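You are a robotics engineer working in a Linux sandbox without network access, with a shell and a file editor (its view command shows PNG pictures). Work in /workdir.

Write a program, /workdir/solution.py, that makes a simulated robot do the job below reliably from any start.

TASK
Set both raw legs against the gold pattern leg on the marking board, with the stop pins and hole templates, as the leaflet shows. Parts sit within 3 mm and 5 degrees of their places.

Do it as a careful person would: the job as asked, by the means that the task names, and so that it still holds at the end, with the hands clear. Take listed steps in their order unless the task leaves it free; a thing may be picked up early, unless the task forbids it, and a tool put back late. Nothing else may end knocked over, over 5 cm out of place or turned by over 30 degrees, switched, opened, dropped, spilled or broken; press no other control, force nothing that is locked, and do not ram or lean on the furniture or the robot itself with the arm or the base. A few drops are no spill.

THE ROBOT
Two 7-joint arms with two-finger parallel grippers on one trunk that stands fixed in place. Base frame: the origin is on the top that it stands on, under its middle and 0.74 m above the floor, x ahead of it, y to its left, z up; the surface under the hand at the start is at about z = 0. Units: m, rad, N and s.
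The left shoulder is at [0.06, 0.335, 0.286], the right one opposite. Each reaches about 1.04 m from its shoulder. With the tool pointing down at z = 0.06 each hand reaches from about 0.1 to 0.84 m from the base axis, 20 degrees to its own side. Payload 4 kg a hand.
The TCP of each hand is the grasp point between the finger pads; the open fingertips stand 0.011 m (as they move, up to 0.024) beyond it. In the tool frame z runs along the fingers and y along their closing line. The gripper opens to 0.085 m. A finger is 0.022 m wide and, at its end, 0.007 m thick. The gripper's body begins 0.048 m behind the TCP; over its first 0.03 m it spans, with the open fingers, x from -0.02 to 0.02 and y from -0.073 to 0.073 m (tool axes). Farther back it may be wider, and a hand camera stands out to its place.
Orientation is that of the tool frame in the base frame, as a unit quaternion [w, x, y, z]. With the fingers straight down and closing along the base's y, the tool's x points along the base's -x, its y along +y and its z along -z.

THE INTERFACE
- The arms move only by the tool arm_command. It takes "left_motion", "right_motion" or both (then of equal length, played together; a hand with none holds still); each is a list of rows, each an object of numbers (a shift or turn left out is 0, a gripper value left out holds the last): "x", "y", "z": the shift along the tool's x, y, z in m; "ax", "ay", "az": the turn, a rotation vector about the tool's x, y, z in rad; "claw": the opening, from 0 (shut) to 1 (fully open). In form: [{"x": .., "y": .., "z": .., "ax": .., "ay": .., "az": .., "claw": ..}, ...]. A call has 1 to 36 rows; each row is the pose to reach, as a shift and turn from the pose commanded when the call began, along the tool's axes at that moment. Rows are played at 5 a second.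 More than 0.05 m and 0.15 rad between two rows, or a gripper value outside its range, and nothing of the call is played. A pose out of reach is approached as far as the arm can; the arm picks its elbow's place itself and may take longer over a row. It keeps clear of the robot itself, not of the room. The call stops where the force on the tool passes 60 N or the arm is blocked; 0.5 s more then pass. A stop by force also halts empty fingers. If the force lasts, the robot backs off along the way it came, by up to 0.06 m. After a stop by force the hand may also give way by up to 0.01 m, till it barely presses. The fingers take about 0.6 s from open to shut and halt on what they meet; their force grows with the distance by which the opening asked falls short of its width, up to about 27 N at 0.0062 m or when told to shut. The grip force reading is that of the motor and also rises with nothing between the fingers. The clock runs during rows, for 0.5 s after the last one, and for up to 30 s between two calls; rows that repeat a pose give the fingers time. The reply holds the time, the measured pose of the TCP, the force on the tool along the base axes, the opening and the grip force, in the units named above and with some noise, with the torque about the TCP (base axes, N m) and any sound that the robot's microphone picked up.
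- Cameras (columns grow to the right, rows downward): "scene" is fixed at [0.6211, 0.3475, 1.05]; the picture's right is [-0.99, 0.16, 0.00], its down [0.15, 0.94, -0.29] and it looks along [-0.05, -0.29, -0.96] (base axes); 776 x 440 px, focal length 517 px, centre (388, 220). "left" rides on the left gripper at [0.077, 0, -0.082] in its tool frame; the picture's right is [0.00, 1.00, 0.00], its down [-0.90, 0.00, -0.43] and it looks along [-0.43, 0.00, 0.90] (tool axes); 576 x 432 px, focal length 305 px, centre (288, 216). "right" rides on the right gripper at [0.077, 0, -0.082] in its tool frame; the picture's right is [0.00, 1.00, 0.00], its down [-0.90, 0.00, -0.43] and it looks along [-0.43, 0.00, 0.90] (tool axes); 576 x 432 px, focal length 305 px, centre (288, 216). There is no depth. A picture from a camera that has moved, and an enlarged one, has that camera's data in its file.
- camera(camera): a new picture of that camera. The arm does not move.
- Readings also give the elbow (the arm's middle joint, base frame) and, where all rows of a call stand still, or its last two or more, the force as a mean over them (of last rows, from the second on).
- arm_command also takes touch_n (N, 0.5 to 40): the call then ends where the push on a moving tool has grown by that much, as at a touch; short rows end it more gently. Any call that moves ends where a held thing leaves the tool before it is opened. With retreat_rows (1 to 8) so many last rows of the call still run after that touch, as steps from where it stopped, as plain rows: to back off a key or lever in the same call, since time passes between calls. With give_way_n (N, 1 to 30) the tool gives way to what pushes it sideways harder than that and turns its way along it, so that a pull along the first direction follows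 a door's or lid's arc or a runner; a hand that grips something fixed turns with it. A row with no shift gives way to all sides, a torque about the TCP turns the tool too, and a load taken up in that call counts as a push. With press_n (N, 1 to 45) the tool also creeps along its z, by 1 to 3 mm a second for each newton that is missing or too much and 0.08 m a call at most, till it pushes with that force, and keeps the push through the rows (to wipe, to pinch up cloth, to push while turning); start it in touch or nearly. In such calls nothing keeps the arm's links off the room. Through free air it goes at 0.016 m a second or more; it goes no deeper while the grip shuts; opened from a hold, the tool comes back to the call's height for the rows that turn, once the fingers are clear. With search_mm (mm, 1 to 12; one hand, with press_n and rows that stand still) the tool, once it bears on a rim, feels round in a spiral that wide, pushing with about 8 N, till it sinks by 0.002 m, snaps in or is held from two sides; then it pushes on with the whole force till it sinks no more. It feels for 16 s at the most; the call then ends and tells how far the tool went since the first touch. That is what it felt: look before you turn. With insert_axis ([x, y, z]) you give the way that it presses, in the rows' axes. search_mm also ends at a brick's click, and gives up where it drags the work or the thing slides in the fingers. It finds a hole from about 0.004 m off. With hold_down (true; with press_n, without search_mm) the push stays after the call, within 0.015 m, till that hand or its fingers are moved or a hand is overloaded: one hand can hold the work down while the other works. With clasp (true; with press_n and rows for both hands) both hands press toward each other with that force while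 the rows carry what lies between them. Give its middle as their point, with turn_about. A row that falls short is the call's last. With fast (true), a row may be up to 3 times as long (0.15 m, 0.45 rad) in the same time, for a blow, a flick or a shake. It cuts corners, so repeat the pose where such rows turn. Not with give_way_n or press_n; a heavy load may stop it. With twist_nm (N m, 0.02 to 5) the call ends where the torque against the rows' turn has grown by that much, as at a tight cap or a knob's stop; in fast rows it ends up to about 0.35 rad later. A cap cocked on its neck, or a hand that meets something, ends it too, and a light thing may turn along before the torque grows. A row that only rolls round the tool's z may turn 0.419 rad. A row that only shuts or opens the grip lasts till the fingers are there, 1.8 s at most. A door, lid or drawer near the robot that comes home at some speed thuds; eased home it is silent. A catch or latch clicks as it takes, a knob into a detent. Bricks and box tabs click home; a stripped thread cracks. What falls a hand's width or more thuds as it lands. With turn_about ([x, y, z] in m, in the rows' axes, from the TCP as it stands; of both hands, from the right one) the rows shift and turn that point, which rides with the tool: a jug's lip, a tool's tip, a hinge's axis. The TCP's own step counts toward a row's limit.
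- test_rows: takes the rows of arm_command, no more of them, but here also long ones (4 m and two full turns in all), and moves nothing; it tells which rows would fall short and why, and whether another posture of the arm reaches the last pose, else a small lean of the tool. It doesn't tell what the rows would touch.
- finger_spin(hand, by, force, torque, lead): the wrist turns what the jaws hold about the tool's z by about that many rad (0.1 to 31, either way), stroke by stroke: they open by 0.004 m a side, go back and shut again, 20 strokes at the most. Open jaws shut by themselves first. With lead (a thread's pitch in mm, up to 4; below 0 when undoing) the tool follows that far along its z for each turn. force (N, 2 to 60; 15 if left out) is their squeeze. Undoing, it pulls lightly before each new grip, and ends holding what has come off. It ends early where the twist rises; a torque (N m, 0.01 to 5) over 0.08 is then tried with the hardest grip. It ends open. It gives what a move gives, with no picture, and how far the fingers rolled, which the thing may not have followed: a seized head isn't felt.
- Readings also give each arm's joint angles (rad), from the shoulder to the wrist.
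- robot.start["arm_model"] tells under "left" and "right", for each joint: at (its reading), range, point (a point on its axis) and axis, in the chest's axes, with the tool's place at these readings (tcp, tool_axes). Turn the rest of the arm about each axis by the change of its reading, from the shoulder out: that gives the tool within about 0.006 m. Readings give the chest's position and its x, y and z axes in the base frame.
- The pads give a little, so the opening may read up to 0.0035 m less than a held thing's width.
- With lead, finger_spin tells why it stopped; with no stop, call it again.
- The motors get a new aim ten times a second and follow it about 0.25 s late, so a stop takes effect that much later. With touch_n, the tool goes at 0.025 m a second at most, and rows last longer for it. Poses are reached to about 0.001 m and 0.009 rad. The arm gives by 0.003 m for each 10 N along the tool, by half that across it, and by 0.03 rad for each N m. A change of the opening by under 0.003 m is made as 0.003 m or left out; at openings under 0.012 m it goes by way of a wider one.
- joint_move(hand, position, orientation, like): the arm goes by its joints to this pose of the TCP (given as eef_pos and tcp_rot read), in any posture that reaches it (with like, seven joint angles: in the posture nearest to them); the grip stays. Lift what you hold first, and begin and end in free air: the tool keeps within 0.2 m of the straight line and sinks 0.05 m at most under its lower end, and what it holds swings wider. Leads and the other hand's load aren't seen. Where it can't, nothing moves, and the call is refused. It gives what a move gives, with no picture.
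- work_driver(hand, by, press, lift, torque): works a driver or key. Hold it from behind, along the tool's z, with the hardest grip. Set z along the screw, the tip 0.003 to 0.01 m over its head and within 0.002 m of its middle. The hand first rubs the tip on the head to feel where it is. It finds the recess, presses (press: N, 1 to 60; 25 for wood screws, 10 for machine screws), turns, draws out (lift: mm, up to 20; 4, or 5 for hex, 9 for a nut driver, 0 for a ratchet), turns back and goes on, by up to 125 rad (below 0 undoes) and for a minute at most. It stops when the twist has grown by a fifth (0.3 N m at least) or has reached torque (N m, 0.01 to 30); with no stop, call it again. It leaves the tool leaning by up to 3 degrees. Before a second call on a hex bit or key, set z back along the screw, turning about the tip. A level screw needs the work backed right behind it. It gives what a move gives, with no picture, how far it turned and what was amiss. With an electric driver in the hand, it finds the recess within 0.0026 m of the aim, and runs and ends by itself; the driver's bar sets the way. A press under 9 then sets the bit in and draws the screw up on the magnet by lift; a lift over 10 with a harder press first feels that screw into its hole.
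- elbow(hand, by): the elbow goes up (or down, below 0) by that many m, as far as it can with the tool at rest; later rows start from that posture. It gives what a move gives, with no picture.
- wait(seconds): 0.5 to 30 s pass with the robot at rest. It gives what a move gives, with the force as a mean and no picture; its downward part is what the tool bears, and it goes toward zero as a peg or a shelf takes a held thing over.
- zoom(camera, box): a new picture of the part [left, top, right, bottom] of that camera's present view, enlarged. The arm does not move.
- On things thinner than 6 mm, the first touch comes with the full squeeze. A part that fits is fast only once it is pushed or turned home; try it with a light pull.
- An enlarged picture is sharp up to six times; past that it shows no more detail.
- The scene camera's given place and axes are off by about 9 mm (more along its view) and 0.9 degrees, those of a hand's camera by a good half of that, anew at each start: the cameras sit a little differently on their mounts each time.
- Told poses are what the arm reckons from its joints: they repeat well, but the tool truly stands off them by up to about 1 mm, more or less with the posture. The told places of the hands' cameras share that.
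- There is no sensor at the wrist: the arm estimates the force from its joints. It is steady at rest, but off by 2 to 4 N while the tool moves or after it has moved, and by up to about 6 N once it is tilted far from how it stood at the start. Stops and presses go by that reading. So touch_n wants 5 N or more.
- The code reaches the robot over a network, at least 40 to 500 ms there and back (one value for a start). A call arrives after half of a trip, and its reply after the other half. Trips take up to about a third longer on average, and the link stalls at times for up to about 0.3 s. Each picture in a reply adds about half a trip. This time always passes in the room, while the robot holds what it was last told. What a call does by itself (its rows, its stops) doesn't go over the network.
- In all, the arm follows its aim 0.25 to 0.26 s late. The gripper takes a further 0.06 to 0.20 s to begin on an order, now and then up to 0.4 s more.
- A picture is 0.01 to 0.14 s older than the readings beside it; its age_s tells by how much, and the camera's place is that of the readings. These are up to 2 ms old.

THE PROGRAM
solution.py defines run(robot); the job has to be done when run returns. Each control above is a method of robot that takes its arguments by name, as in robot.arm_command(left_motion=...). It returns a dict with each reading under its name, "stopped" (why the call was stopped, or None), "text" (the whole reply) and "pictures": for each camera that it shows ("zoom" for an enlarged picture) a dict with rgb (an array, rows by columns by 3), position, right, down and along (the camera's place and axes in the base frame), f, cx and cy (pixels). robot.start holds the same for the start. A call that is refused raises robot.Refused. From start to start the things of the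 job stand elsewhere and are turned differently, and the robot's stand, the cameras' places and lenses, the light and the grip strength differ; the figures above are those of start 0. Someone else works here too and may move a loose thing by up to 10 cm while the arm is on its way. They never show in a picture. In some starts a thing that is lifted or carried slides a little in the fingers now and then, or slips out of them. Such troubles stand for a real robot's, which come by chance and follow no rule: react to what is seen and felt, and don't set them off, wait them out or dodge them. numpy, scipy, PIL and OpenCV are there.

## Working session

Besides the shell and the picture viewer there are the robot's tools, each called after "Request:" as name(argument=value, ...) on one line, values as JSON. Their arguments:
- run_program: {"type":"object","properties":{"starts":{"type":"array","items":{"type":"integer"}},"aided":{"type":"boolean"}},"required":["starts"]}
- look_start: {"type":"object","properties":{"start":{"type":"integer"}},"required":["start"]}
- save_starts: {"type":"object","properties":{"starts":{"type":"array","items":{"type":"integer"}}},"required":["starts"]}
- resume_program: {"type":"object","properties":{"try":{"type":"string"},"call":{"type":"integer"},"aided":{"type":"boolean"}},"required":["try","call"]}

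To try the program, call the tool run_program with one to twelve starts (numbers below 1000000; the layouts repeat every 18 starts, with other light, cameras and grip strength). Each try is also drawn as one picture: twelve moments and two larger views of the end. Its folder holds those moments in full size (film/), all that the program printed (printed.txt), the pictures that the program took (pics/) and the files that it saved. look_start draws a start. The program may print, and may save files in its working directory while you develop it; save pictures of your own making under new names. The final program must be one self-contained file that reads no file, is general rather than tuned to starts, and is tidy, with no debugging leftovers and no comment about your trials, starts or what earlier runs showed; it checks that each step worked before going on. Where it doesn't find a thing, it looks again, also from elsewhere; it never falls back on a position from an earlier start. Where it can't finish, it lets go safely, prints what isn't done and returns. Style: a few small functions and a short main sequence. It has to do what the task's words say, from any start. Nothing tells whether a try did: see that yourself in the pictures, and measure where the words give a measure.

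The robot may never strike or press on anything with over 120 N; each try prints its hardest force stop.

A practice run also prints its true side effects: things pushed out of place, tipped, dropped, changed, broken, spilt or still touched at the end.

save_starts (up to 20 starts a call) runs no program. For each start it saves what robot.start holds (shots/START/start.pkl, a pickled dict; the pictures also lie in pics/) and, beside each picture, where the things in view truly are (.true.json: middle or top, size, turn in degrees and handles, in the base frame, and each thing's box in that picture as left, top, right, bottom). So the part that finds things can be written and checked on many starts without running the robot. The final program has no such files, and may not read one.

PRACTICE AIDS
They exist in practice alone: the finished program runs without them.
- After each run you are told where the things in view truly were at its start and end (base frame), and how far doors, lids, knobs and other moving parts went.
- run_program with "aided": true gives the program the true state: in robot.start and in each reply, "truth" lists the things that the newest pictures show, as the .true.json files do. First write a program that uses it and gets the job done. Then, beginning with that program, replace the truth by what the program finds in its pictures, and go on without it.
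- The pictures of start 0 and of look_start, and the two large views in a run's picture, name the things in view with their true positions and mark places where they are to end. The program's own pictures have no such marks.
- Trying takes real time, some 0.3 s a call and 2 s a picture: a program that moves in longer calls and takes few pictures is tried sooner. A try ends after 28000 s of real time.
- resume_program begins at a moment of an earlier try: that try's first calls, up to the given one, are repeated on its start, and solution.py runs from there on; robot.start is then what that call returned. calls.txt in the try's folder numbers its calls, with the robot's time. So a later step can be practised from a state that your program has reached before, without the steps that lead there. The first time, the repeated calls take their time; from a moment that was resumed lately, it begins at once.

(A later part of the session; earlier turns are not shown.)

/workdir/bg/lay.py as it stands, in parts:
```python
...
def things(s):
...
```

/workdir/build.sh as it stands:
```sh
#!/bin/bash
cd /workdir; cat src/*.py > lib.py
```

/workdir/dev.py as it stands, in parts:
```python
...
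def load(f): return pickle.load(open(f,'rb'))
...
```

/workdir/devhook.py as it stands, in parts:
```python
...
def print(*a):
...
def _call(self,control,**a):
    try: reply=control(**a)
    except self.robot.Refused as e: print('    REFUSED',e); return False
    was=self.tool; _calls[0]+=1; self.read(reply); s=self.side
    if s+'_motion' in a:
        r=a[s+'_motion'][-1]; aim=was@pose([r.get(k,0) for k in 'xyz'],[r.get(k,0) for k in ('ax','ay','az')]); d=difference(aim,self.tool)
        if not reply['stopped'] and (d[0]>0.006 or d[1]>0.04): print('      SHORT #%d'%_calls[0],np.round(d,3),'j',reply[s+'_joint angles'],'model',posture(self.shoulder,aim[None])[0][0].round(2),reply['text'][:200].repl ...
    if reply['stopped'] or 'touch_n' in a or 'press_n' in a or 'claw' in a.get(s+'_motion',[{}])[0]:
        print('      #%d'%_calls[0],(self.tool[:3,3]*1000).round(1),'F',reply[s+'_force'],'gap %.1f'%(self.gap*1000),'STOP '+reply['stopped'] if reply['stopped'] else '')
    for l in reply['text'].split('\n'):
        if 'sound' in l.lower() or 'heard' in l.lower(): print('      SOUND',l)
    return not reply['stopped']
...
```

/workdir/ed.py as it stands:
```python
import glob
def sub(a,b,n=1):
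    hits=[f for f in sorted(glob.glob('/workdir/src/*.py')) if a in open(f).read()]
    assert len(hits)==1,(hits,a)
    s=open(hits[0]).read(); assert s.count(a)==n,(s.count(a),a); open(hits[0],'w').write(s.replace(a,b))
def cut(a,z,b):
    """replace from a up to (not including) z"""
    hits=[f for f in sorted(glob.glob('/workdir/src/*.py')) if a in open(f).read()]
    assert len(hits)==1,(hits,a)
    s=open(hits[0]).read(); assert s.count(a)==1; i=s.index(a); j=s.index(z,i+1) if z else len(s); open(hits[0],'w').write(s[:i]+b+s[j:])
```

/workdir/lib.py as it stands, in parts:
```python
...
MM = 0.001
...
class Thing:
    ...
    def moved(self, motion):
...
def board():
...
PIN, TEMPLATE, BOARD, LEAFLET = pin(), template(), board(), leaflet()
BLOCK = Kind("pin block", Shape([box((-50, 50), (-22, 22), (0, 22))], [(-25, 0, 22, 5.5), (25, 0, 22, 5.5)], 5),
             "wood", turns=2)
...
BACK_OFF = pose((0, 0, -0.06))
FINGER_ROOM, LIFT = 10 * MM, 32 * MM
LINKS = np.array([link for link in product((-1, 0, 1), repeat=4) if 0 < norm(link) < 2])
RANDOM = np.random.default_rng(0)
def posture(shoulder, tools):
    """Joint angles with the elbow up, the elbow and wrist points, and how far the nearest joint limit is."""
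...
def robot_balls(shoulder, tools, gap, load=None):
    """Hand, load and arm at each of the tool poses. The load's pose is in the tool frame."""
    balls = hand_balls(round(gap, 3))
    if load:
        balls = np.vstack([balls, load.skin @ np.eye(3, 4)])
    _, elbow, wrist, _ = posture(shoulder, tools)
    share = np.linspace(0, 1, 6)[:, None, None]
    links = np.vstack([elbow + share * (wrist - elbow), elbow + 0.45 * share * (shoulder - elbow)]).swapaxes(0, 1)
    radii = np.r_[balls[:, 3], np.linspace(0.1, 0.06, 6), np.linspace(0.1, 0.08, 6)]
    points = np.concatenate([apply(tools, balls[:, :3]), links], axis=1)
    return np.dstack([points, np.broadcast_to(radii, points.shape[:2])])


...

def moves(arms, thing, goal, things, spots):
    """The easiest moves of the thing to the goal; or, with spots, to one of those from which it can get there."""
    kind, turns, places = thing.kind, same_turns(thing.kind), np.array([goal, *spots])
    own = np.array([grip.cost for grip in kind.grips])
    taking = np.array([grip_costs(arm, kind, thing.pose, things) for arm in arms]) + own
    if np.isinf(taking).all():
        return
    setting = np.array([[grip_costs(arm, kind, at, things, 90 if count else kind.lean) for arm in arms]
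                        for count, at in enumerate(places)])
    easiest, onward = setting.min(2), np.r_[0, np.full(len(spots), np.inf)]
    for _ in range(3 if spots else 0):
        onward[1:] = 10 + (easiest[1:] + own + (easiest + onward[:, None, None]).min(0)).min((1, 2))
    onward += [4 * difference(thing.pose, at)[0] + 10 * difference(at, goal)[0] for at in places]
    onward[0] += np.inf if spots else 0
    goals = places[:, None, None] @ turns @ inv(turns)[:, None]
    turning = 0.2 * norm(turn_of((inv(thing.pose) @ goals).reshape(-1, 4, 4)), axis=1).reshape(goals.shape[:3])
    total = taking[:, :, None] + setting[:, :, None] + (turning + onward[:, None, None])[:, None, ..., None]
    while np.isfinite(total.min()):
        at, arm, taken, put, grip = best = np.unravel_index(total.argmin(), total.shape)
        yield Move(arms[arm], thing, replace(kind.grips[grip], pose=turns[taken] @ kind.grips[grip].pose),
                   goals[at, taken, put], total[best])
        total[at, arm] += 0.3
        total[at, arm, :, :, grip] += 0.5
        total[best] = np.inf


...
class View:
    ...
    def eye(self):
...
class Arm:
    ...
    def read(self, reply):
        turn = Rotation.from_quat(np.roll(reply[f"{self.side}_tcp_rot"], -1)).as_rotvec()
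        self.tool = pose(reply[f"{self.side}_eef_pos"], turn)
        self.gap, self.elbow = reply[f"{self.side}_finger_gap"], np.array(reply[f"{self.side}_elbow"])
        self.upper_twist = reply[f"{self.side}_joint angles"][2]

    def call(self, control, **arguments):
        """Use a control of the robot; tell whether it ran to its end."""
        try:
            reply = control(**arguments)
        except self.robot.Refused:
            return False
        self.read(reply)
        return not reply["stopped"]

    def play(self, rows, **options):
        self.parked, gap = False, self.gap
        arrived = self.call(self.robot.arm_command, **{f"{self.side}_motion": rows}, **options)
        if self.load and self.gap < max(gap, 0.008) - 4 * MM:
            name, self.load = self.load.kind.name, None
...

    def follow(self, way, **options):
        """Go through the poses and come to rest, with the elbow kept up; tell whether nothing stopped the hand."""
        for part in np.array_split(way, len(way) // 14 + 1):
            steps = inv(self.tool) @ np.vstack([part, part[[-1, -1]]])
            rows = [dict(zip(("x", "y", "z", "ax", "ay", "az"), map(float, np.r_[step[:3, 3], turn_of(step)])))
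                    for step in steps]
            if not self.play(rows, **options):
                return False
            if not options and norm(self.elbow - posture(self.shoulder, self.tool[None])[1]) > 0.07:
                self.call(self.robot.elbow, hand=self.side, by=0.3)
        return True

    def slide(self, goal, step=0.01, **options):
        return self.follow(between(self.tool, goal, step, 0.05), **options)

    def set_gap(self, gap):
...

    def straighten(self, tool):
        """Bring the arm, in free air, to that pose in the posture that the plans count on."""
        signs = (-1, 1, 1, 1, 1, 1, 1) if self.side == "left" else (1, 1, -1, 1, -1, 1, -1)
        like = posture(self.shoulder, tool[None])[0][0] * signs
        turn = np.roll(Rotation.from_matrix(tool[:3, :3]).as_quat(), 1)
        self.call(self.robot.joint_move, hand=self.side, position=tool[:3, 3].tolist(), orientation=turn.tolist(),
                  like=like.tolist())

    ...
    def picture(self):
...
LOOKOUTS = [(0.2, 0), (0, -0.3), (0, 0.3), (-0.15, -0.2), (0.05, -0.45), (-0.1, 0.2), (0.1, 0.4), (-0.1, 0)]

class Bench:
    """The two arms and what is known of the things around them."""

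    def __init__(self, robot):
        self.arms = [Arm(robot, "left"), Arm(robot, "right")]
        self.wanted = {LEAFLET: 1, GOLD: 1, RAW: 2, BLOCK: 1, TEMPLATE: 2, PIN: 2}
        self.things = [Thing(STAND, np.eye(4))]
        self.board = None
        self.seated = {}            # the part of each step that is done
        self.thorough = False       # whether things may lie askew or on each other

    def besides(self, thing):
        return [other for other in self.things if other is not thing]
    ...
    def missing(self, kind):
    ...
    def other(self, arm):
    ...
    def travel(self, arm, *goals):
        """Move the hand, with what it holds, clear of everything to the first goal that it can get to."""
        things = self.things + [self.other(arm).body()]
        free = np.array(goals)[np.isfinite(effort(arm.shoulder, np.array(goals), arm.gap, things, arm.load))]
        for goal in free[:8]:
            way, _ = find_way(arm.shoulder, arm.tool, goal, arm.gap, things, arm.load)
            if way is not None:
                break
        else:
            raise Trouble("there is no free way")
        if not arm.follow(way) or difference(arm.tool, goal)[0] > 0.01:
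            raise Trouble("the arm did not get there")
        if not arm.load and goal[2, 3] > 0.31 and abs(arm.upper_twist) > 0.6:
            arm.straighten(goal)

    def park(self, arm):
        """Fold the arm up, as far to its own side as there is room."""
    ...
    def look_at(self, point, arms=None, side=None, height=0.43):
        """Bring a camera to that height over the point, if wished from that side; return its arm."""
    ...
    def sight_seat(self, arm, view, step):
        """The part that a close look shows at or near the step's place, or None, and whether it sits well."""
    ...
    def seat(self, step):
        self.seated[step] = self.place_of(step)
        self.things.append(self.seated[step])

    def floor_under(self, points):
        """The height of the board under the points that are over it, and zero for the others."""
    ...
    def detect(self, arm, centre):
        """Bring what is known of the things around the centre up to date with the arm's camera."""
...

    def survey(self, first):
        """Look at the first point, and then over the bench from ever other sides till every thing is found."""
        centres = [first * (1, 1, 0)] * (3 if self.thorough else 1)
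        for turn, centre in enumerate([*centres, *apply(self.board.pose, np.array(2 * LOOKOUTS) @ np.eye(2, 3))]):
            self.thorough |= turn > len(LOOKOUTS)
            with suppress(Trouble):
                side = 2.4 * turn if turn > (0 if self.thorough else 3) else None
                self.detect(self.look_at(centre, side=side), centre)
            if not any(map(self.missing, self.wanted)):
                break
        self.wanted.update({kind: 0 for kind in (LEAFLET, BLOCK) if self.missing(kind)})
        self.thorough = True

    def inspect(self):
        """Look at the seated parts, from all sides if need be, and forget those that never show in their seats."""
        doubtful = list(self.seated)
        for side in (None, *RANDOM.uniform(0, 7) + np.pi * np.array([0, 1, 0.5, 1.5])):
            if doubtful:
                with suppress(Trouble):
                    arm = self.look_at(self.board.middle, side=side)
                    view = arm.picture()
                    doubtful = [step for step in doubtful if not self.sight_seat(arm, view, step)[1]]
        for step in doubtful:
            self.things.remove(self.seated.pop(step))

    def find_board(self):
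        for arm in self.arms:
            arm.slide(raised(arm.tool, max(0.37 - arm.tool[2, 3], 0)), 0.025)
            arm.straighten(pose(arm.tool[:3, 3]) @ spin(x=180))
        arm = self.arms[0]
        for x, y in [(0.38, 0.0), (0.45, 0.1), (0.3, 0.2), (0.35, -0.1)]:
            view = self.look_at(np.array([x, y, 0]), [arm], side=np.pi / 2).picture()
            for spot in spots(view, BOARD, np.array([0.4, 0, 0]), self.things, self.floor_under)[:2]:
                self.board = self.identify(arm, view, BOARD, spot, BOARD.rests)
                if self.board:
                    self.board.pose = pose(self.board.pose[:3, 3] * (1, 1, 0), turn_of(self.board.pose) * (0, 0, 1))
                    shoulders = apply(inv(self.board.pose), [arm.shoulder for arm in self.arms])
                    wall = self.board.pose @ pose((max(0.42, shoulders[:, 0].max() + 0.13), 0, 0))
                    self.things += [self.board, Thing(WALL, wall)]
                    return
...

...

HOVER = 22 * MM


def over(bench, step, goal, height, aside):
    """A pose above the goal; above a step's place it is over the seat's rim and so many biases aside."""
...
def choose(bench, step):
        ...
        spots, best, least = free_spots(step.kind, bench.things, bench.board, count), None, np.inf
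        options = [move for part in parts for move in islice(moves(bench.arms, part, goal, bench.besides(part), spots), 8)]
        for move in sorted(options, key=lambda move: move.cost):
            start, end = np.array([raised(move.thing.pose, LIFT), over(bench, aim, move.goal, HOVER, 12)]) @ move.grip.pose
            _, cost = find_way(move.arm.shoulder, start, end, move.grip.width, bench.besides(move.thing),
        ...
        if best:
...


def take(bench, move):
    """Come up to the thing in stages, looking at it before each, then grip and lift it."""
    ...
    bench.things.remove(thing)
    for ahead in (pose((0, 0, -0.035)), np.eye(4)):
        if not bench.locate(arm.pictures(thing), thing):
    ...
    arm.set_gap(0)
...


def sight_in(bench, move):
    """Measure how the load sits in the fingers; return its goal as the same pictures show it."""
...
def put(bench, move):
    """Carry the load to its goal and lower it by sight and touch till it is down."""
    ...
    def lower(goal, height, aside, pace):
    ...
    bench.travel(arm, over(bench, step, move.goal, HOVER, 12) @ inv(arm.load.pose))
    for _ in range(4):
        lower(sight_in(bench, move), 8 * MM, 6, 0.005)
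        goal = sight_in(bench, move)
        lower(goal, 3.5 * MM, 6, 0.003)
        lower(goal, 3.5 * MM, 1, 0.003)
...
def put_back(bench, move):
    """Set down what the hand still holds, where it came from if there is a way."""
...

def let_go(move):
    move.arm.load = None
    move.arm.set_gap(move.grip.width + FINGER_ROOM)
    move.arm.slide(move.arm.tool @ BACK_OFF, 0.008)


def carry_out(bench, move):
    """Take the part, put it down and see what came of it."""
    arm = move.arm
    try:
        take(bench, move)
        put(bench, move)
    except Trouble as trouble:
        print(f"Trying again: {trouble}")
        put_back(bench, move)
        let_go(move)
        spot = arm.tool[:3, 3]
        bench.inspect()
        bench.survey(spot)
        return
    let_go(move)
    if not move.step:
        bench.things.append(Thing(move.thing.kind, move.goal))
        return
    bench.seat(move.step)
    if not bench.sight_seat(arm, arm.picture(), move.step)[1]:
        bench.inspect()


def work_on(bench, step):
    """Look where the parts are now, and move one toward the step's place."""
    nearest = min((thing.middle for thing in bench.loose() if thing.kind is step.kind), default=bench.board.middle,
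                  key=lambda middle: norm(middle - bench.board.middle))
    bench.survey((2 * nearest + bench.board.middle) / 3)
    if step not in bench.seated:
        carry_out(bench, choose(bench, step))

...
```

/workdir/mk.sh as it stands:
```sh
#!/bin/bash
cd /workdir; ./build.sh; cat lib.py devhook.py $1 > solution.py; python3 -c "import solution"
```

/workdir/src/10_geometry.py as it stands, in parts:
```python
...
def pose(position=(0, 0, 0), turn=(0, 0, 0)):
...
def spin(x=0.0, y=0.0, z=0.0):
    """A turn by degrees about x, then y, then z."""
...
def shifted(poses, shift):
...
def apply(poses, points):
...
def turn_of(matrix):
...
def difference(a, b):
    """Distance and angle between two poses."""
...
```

```bash
cd /workdir && python3 - <<'E'
from ed import *
# --- arm
sub('''        self.upper_twist = reply[f"{self.side}_joint angles"][2]
''','')
sub('''        self.read(reply)
        return not reply["stopped"]

    def play(self, rows, **options):
        self.parked, gap = False, self.gap
''','''        self.read(reply)
        self.parked = False
        return not reply["stopped"]

    def play(self, rows, **options):
        gap = self.gap
''')
cut('''    def follow(self, way, **options):''','''    def slide(''','''    def follow(self, way, **options):
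        """Go through the poses and come to rest, with the elbow kept up; tell whether nothing stopped the hand."""
        for part in np.array_split(way, len(way) // (14 if self.load else 8) + 1):
            if not self.load and min(self.tool[2, 3], *part[:, 2, 3]) > ALOFT and self.swing(part[-1]):
                continue
            steps = inv(self.tool) @ np.vstack([part, part[[-1, -1]]])
            rows = [dict(zip(("x", "y", "z", "ax", "ay", "az"), map(float, np.r_[step[:3, 3], turn_of(step)])))
                    for step in steps]
            if not self.play(rows, **options):
                return False
            if not options and norm(self.elbow - posture(self.shoulder, self.tool[None])[1]) > 0.06:
                self.call(self.robot.elbow, hand=self.side, by=0.3)
        return True

''')
sub('''    def straighten(self, tool):
        """Bring the arm, in free air, to that pose in the posture that the plans count on."""''','''    def swing(self, tool):
        """Bring the arm by its joints, in free air, to that pose in the posture that the plans count on."""''')
sub('''        self.call(self.robot.joint_move, hand=self.side, position=tool[:3, 3].tolist(), orientation=turn.tolist(),
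                  like=like.tolist())''','''        return self.call(self.robot.joint_move, hand=self.side, position=tool[:3, 3].tolist(),
                         orientation=turn.tolist(), like=like.tolist())''')
sub('''        if not arm.load and goal[2, 3] > 0.31 and abs(arm.upper_twist) > 0.6:
            arm.straighten(goal)
''','')
sub('arm.straighten(pose(arm.tool[:3, 3]) @ spin(x=180))','arm.swing(pose(arm.tool[:3, 3]) @ spin(x=180))')
sub('FINGER_ROOM, LIFT = 10 * MM, 32 * MM','FINGER_ROOM, LIFT = 10 * MM, 32 * MM\nALOFT = 0.3                         # above this height the hand is over all things')
sub('''    radii = np.r_[balls[:, 3], np.linspace(0.1, 0.06, 6), np.linspace(0.1, 0.08, 6)]
    points = np.concatenate([apply(tools, balls[:, :3]), links], axis=1)
    return np.dstack([points, np.broadcast_to(radii, points.shape[:2])])''','''    sway = 0.03 * (tools[:, 2, 3:] < ALOFT) * np.r_[0 * balls[:, 3], np.linspace(1, 0, 6), np.linspace(1, 0.5, 6)]
    radii = np.r_[balls[:, 3], np.linspace(0.09, 0.06, 6), np.linspace(0.09, 0.07, 6)] + sway
    return np.dstack([np.concatenate([apply(tools, balls[:, :3]), links], axis=1), radii])''')
sub('shoulders[:, 0].max() + 0.13','shoulders[:, 0].max() + 0.105')
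# --- survey
cut('''    def survey(self, first):''','''    def inspect(''','''    def survey(self, first, side=None):
        """Look at the first point, and then over the bench from ever other sides till every thing is found."""
        centres = [first * (1, 1, 0)] * (3 if self.thorough else 1)
        for turn, centre in enumerate([*centres, *apply(self.board.pose, np.array(2 * LOOKOUTS) @ np.eye(2, 3))]):
            self.thorough |= turn > len(LOOKOUTS)
            with suppress(Trouble):
                self.detect(self.look_at(centre, side=side), centre)
            if not any(map(self.missing, self.wanted)):
                break
            side = any_side() if self.thorough or turn > 2 else None
        self.wanted.update({kind: 0 for kind in (LEAFLET, BLOCK) if self.missing(kind)})
        self.thorough = True

    def find_anew(self, arm, part):
        """Raise the hand clear of where the part was let go, and see where it and all others are now."""
        self.things.append(part)
        with suppress(Trouble):
            self.look_at(part.middle * (1, 1, 0), [arm])
        self.things.remove(part)
        self.inspect()
        self.survey(part.middle, any_side())

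''')
sub('RANDOM.uniform(0, 7) + np.pi','any_side() + np.pi')
sub('''

class Bench:''','''

def any_side():
    return RANDOM.uniform(0, 2 * np.pi)


class Bench:''')
sub('''        self.thorough = False       # whether things may lie askew or on each other
''','''        self.thorough = False       # whether things may lie askew or on each other
        self.setbacks = 0           # since a part was last seated
''')
sub('''        self.things.append(self.seated[step])
''','''        self.things.append(self.seated[step])
        self.setbacks = 0
''')
# --- moves with whim
sub('''def moves(arms, thing, goal, things, spots):
    """The easiest moves of the thing to the goal; or, with spots, to one of those from which it can get there."""''','''def moves(arms, thing, goal, things, spots, whim):
    """The easiest moves of the thing to the goal; or, with spots, to one of those from which it can get there.

    The whim lets chance weigh in, so that a move that has failed is not made over and over."""''')
sub('''for arm in arms]) + own
    if np.isinf''','''for arm in arms]) + own
    taking += whim * (RANDOM.random((len(arms), 1, 1)) + RANDOM.random((len(arms), 1, len(own))))
    if np.isinf''')
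sub('''        options = [move for part in parts for move in islice(moves(bench.arms, part, goal, bench.besides(part), spots), 8)]
''','''        options = [move for part in parts
                   for move in islice(moves(bench.arms, part, goal, bench.besides(part), spots, bench.setbacks / 2), 8)]
''')
# --- job
cut('''def take(bench, move):''','''    for ahead in (pose''','''def approach(bench, move):
    bench.park(bench.other(move.arm))
    move.arm.set_gap(move.grip.width + FINGER_ROOM)
    bench.travel(move.arm, move.thing.pose @ move.grip.pose @ BACK_OFF)


def take(bench, move):
    """Close in on the thing in stages, looking at it before each, then grip and lift it."""
    arm, thing, grip = move.arm, move.thing, move.grip
    bench.things.remove(thing)
''')
sub('''HOVER = 22 * MM
''','''HOVER = 22 * MM
PROBES = [(0, 0), (1.5, 0), (-1.5, 0), (0, 1.5), (0, -1.5), (3, 0), (-3, 0)]    # mm along and across the line of sight
''')
sub('''    for _ in range(4):
        lower(sight_in(bench, move), 8 * MM, 6, 0.005)
        goal = sight_in(bench, move)
''','''    across = arm.tool[:3, 1] * (1, 1, 0)
    for probe in np.array(PROBES) * MM @ [np.cross(across, (0, 0, 1)), across]:
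        lower(sight_in(bench, move), 8 * MM, 6, 0.005)
        goal = shifted(sight_in(bench, move), probe)
''')
cut('''def let_go(move):''','''def work_on''','''def let_go(move):
    """Open the fingers and draw them back; return the part as it was last between them."""
    arm = move.arm
    part = arm.load.moved(arm.tool) if arm.load else Thing(move.thing.kind, arm.tool @ inv(move.grip.pose))
    arm.load = None
    arm.set_gap(move.grip.width + FINGER_ROOM)
    arm.slide(arm.tool @ BACK_OFF, 0.008)
    return part


def note(bench, trouble):
    print(f"Trying again: {trouble}")
    bench.setbacks += 1


def carry_out(bench, move):
    """Take the part, put it down and see what came of it."""
    arm, step = move.arm, move.step
    approach(bench, move)
    try:
        take(bench, move)
        put(bench, move)
    except Trouble as trouble:
        note(bench, trouble)
        put_back(bench, move)
        step = None
    part = let_go(move)
    if not step:
        bench.find_anew(arm, part)
        return
    bench.seat(step)
    if not bench.sight_seat(arm, arm.picture(), step)[1]:
        bench.inspect()


''')
sub('''        except Trouble as trouble:
            print(f"Trying again: {trouble}")''','''        except Trouble as trouble:
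            note(bench, trouble)''')
E
./build.sh; grep -n "straighten\|moves(" *.py | grep -v "^lib\|^solution" | head; cat tplan.py
```

```text
e1.py:134:def moves(arms, thing, goal, things, spots):
e2.py:2:cut('def moves(arms',None,'''def moves(arms, thing, goal, things, spots):
e2.py:34:            for tried, move in zip(range(12), moves(bench.arms, part, goal, things, spots)):
e5.py:70:        options = [move for part in parts for move in islice(moves(bench.arms, part, goal, bench.besides(part), spots), 8)]
exp_ik.py:10:    arm.straighten(T); log(arm,'start')
exp_ik.py:20:    arm.straighten(arm.tool); log(arm,'straighten')
import time,sys
from lib import *
import lib,lay
KINDS={k.name:k for k in (GOLD,RAW,PIN,TEMPLATE,BLOCK,LEAFLET)}
def from_truth(t):
    k=KINDS[t['name']]; c=np.array(t['centre'])
    if k is LEAFLET: return Thing(k,pose(np.r_[c[:2],0])@spin(z=t['yaw']+90))
    R=spin(z=t['yaw'])@spin(y=t['tilt']); 
    h={GOLD:.089,RAW:.089,PIN:.028,TEMPLATE:.011,BLOCK:.011}[k]
    return Thing(k,pose(c)@R@pose((0,0,-h)))
class A:
    def __init__(s,n,y): s.side=n; s.shoulder=np.array([.06,y,.286])
import pickle,cv2
BD={6:(.2924,-.1478),9:(.35,.011),11:(.283,-.24),15:(.344,-.243),0:(.556,.005),5:(.508,-.043)}
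def board_of(s):
    if s in BD: return pose(np.r_[BD[s],0])@spin(z=-90 if s in(0,5) else 0)
    st=pickle.load(open(f'shots/{s}/start.pkl','rb')); p=st['pictures']['scene']
    im=np.log(p['rgb'].astype('f4')+8); a=im[...,0]-im[...,2]
    m=(cv2.GaussianBlur(a,(0,0),1)<-0.25).astype('u1'); n,l,stt,c=cv2.connectedComponentsWithStats(m); k=1+stt[1:,4].argmax()
    v,u=np.nonzero(l==k); d=np.outer((u-p['cx'])/p['f'],p['right'])+np.outer((v-p['cy'])/p['f'],p['down'])+p['along']
    X=p['position']+d*((0.016-p['position'][2])/d[:,2:]); lo,hi=np.percentile(X,[0.3,99.7],axis=0)
    return pose(np.r_[(lo+hi)[:2]/2,0])@spin(z=-90 if s in(0,5) else 0)
def bench_of(s):
    b=Bench.__new__(Bench); b.arms=[A('left',.33),A('right',-.33)]
    b.wanted={LEAFLET: 1, GOLD: 1, RAW: 2, BLOCK: 1, TEMPLATE: 2, PIN: 2}; b.seated={}
    b.board=Thing(BOARD,board_of(s))
    b.things=[b.board,Thing(WALL,b.board.pose@pose((0.46 if s in (0,5) else 0.42,0,0))),Thing(STAND,np.eye(4))]+[from_truth(t) for t in lay.things(s)]
    return b
tl=lambda T:round(np.degrees(np.arccos(min(1,-T[2,2]))))
def do(b,st,say=print,limit=5):
    for k in range(limit):
        t=time.time()
        try: m=choose(b,st)
        except Trouble: say('   %-20s NONE t %.0f'%(st.name,time.time()-t)); return 0
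        t=time.time()-t
        ld=Thing(st.kind,inv(m.grip.pose)); s,e=np.array([raised(m.thing.pose,LIFT),over(b,m.step,m.goal,HOVER,12)])@m.grip.pose
        way,c=find_way(m.arm.shoulder,s,e,m.grip.width,b.besides(m.thing),ld)
        say('   %-20s %s %-5s cost %.1f tilt %d/%d w%d'%(st.name,'direct' if m.step else 'detour',m.arm.side,m.cost,tl(m.thing.pose@m.grip.pose),tl(m.goal@m.grip.pose),m.grip.width*1000),'way',None if way is None else (len(way),int(1000*apply(way,ld.skin)[...,2].min(1).max()),int(c)),'t %.1f'%t)
        m.thing.pose=m.goal
        if m.step: b.seated[st]=m.thing; return k+1
    return 0
if __name__=='__main__':
  for s in map(int,sys.argv[1:]) if sys.argv[1:] else range(18):
    b=bench_of(s); print('== layout',s,b.board.pose[:2,3].round(3),flush=True)
    for st in STEPS:
        if any(p.kind is st.kind for p in b.loose()): do(b,st)
```

```bash
cd /workdir && sed -i 's/b.seated={}$/b.seated={}; b.setbacks=0/; s/0.46 if s in (0,5)/0.44 if s in (0,5)/' tplan.py && sed -i 's/was=self.tool; _calls\[0\]+=1; self.read(reply); s=self.side/was=self.tool; _calls[0]+=1; self.read(reply); s=self.side; self.parked=False/' devhook.py && python3 - <<'E'
s=open('/workdir/devhook.py').read()
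s=s.replace("""    if s+'_motion' in a:
""","""    if 'like' in a:
        d=difference(pose(a['position'],Rotation.from_quat(np.roll(a['orientation'],-1)).as_rotvec()),self.tool); dj=np.abs(np.subtract(a['like'],reply[s+'_joint angles'])).max()
        if d[0]>0.006 or d[1]>0.04 or dj>0.3: print('      SWING off #%d'%_calls[0],np.round(d,3),np.round(a['like'],2),reply[s+'_joint angles'])
    if s+'_motion' in a:
""")
open('/workdir/devhook.py','w').write(s)
E
(OMP_NUM_THREADS=1 python3 tplan.py 0 5 > v/t1.txt 2>&1 &  OMP_NUM_THREADS=1 python3 tplan.py 11 15 > v/t2.txt 2>&1; wait); cat v/t1.txt v/t2.txt; ./mk.sh none.py
```

```text
== layout 0 [0.556 0.005]
   gold pattern leg     direct left  cost 3.7 tilt 0/0 w16 way (12, 47, 19) t 0.1
   left raw leg         detour left  cost 24.3 tilt 45/45 w16 way (23, 31, 19) t 0.6
   left raw leg         direct left  cost 5.9 tilt 0/0 w16 way (26, 47, 30) t 0.2
   far raw leg          detour left  cost 26.8 tilt 60/60 w16 way (28, 31, 38) t 1.1
   far raw leg          direct left  cost 6.3 tilt 0/0 w16 way (24, 72, 44) t 0.4
   left stop pin        direct left  cost 3.5 tilt 0/0 w16 way (18, 63, 32) t 0.5
   far stop pin         direct right cost 3.8 tilt 0/0 w16 way (22, 63, 44) t 0.6
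   near hole template   direct right cost 4.0 tilt 0/0 w42 way (14, 53, 17) t 0.1
   right hole template  direct right cost 4.6 tilt 15/15 w42 way (21, 53, 34) t 0.2
== layout 5 [ 0.508 -0.043]
   gold pattern leg     direct left  cost 4.0 tilt 0/0 w16 way (24, 47, 27) t 0.1
   left raw leg         direct left  cost 7.7 tilt 15/15 w16 way (17, 46, 23) t 0.1
   far raw leg          detour right cost 26.1 tilt 45/45 w16 way (24, 32, 17) t 0.8
   far raw leg          direct left  cost 6.5 tilt 0/0 w16 way (28, 47, 43) t 0.3
   left stop pin        direct right cost 3.3 tilt 0/0 w16 way (13, 63, 25) t 0.3
   far stop pin         direct right cost 3.8 tilt 0/0 w16 way (29, 38, 41) t 0.4
   near hole template   direct right cost 4.6 tilt 0/0 w42 way (22, 53, 28) t 0.1
   right hole template  direct right cost 10.4 tilt 0/0 w42 way (28, 53, 56) t 0.4
== layout 11 [ 0.283 -0.24 ]
   gold pattern leg     direct right cost 4.3 tilt 15/15 w16 way (17, 46, 34) t 0.1
   left raw leg         direct left  cost 6.3 tilt 0/0 w16 way (33, 47, 35) t 0.7
   far raw leg          direct right cost 7.2 tilt 15/15 w16 way (35, 47, 48) t 0.5
   left stop pin        direct left  cost 4.5 tilt 30/30 w16 way (19, 37, 35) t 0.5
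   far stop pin         direct left  cost 4.0 tilt 15/15 w16 way (28, 132, 58) t 0.5
   near hole template   detour right cost 20.4 tilt 0/0 w42 way (34, 76, 68) t 1.6
   near hole template   direct left  cost 4.3 tilt 0/0 w42 way (37, 53, 41) t 0.4
   right hole template  direct right cost 6.2 tilt 30/30 w42 way (41, 54, 71) t 0.6
== layout 15 [ 0.344 -0.243]
   gold pattern leg     direct right cost 4.0 tilt 15/15 w16 way (20, 47, 32) t 0.1
   left raw leg         direct left  cost 5.2 tilt 15/15 w16 way (11, 47, 20) t 0.1
   far raw leg          direct right cost 6.8 tilt 15/15 w16 way (32, 47, 44) t 0.3
   left stop pin        direct left  cost 4.5 tilt 30/30 w16 way (24, 59, 39) t 0.4
   far stop pin         detour left  cost 28.5 tilt 0/0 w16 way (33, 51, 46) t 3.1
   far stop pin         direct left  cost 7.6 tilt 45/45 w16 way (30, 42, 32) t 0.2
   near hole template   detour right cost 20.2 tilt 0/0 w42 way (32, 48, 52) t 1.6
   near hole template   direct left  cost 3.9 tilt 0/0 w42 way (20, 53, 29) t 0.2
   right hole template  direct right cost 5.2 tilt 0/0 w42 way (31, 53, 52) t 0.5
```

Request:
run_program(starts=[0,5,12,15], aided=true)

```text
start 0: the program ran to its end; ended at 1288 s after 596 calls; force stops 0; side effects: none; picture: runs/021_start0/film.png
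truly, at the start (base frame, m): gold pattern leg middle [0.347, -0.12, 0.089], turned 76.0 degrees; raw leg middle [0.805, -0.06, 0.089], turned 178.0 degrees; stop pin middle [0.444, 0.151, 0.028], turned -88.0 degrees; hole template middle [0.368, 0.289, 0.011], turned 71.0 degrees; raw leg middle [0.965, -0.093, 0.089], turned -127.0 degrees; stop pin middle [0.332, 0.189, 0.028], turned 48.0 degrees; hole template middle [0.204, 0.074, 0.011], turned -106.0 degrees; leaflet middle [0.589, -0.311, 0.133], turned 178.0 degrees; pin block middle [0.32, 0.07, 0.011], turned 180.0 degrees
truly, at the end (base frame, m): gold pattern leg middle [0.37, -0.167, 0.048], turned 1.0 degrees; raw leg middle [0.805, -0.06, 0.089], turned 178.0 degrees; stop pin middle [0.444, 0.151, 0.028], turned -88.0 degrees; hole template middle [0.368, 0.289, 0.011], turned 71.0 degrees; raw leg middle [0.965, -0.093, 0.089], turned -127.0 degrees; stop pin middle [0.332, 0.189, 0.028], turned 48.0 degrees; hole template middle [0.204, 0.074, 0.011], turned -106.0 degrees
Trying again: the gold pattern leg is not where it was
Trying again: the gold pattern leg slipped out of the fingers
Trying again: the gold pattern leg is not where it was
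Trying again: the fingers missed the gold pattern leg
Trying again: the fingers missed the gold pattern leg
Trying again: the gold pattern leg is not where it was
Trying again: the fingers missed the gold pattern leg
Trying again: the gold pattern leg is not where it was
Trying again: the gold pattern leg is not where it was
Trying again: the gold pattern leg is not where it was
Trying again: the fingers missed the gold pattern leg
Trying again: the fingers missed the gold pattern leg
Stopped: the gold pattern leg could not be seated. Not done: gold pattern leg, left raw leg, far raw leg, left stop pin, far stop pin, near hole template, right hole template

start 5: the program ran to its end; ended at 1093 s after 677 calls; force stops 0; side effects: none; picture: runs/021_start5/film.png
truly, at the start (base frame, m): gold pattern leg middle [0.278, -0.124, 0.089], turned -22.0 degrees; raw leg middle [0.76, 0.017, 0.089], turned -83.0 degrees; stop pin middle [0.468, 0.156, 0.028], turned -106.0 degrees; hole template middle [0.118, -0.045, 0.011], turned -76.0 degrees; raw leg middle [0.887, -0.171, 0.089], turned -132.0 degrees; stop pin middle [0.331, 0.189, 0.028], turned 89.0 degrees; hole template middle [0.146, 0.072, 0.011], turned 147.0 degrees; leaflet middle [0.563, -0.319, 0.133], turned -176.0 degrees; pin block middle [0.27, 0.02, 0.011], turned -180.0 degrees
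truly, at the end (base frame, m): gold pattern leg middle [0.46, 0.0, 0.105], turned 90.0 degrees; raw leg middle [0.557, 0.001, 0.105], turned 0.0 degrees; stop pin middle [0.585, -0.057, 0.03], turned -85.0 degrees; hole template middle [0.423, -0.049, 0.033], turned 0.0 degrees; raw leg middle [0.46, -0.097, 0.105], turned -180.0 degrees; stop pin middle [0.517, -0.125, 0.03], turned 76.0 degrees; hole template middle [0.508, 0.037, 0.033], turned 90.0 degrees; leaflet middle [0.563, -0.319, 0.133], turned -176.0 degrees
Trying again: the raw leg did not come up
Trying again: the raw leg does not sit in the fingers as it should
Trying again: the raw leg did not come up
Trying again: the stop pin does not sit in the fingers as it should

start 12: the program ran to its end; ended at 2689 s after 1476 calls; force stops 1, the hardest at 60 N; side effects: none; picture: runs/021_start12/film.png
truly, at the start (base frame, m): gold pattern leg middle [0.418, -0.201, 0.089], turned -141.0 degrees; raw leg middle [0.481, 0.199, 0.089], turned -111.0 degrees; stop pin middle [0.188, -0.077, 0.028], turned 83.0 degrees; hole template middle [0.131, -0.29, 0.011], turned 10.0 degrees; raw leg middle [0.306, 0.43, 0.089], turned 14.0 degrees; stop pin middle [0.122, -0.169, 0.028], turned -2.0 degrees; hole template middle [0.361, -0.357, 0.011], turned 124.0 degrees; leaflet middle [0.659, 0.03, 0.133], turned -90.0 degrees; pin block middle [0.28, -0.23, 0.011], turned -90.0 degrees
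truly, at the end (base frame, m): gold pattern leg middle [0.3, -0.041, 0.105], turned -180.0 degrees; raw leg middle [0.299, 0.057, 0.105], turned 90.0 degrees; stop pin middle [0.357, 0.085, 0.03], turned 106.0 degrees; hole template middle [0.349, -0.077, 0.033], turned 90.0 degrees; raw leg middle [0.397, -0.041, 0.105], turned -90.0 degrees; stop pin middle [0.425, 0.017, 0.03], turned 4.0 degrees; hole template middle [0.263, 0.008, 0.033], turned -180.0 degrees
Trying again: the arm did not get there
Trying again: the stop pin slipped out of the fingers
Trying again: the stop pin slipped out of the fingers
Trying again: the stop pin slipped out of the fingers
Trying again: the fingers missed the hole template
Trying again: the fingers missed the hole template
Trying again: the fingers missed the hole template
Trying again: the fingers missed the hole template
Trying again: the fingers missed the hole template
Trying again: the fingers missed the hole template
Trying again: the fingers missed the hole template
Trying again: the fingers missed the hole template
Trying again: the fingers missed the hole template
Trying again: the fingers missed the hole template
Trying again: the fingers missed the hole template
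Trying again: the fingers missed the hole template
Trying again: the fingers missed the hole template
Trying again: the hole template slipped out of the fingers

start 15: the program ran to its end; ended at 1402 s after 670 calls; force stops 0; side effects: none; picture: runs/021_start15/film.png
truly, at the start (base frame, m): gold pattern leg middle [0.397, -0.445, 0.089], turned 100.0 degrees; raw leg middle [0.341, 0.022, 0.089], turned 78.0 degrees; stop pin middle [0.192, -0.306, 0.008], turned 175.0 degrees; hole template middle [0.466, -0.537, 0.011], turned 124.0 degrees; raw leg middle [0.419, 0.194, 0.089], turned 72.0 degrees; stop pin middle [0.243, -0.436, 0.028], turned -98.0 degrees; hole template middle [0.467, -0.641, 0.011], turned -112.0 degrees; leaflet middle [0.596, -0.242, 0.133], turned -90.0 degrees; pin block middle [0.163, -0.394, 0.011], turned -92.0 degrees
truly, at the end (base frame, m): gold pattern leg middle [0.299, -0.291, 0.105], turned -180.0 degrees; raw leg middle [0.299, -0.194, 0.105], turned 90.0 degrees; stop pin middle [0.425, -0.233, 0.03], turned -47.0 degrees; hole template middle [0.263, -0.243, 0.033], turned -180.0 degrees; raw leg middle [0.396, -0.291, 0.105], turned -91.0 degrees; stop pin middle [0.357, -0.165, 0.03], turned -106.0 degrees; hole template middle [0.347, -0.327, 0.033], turned 90.0 degrees
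```

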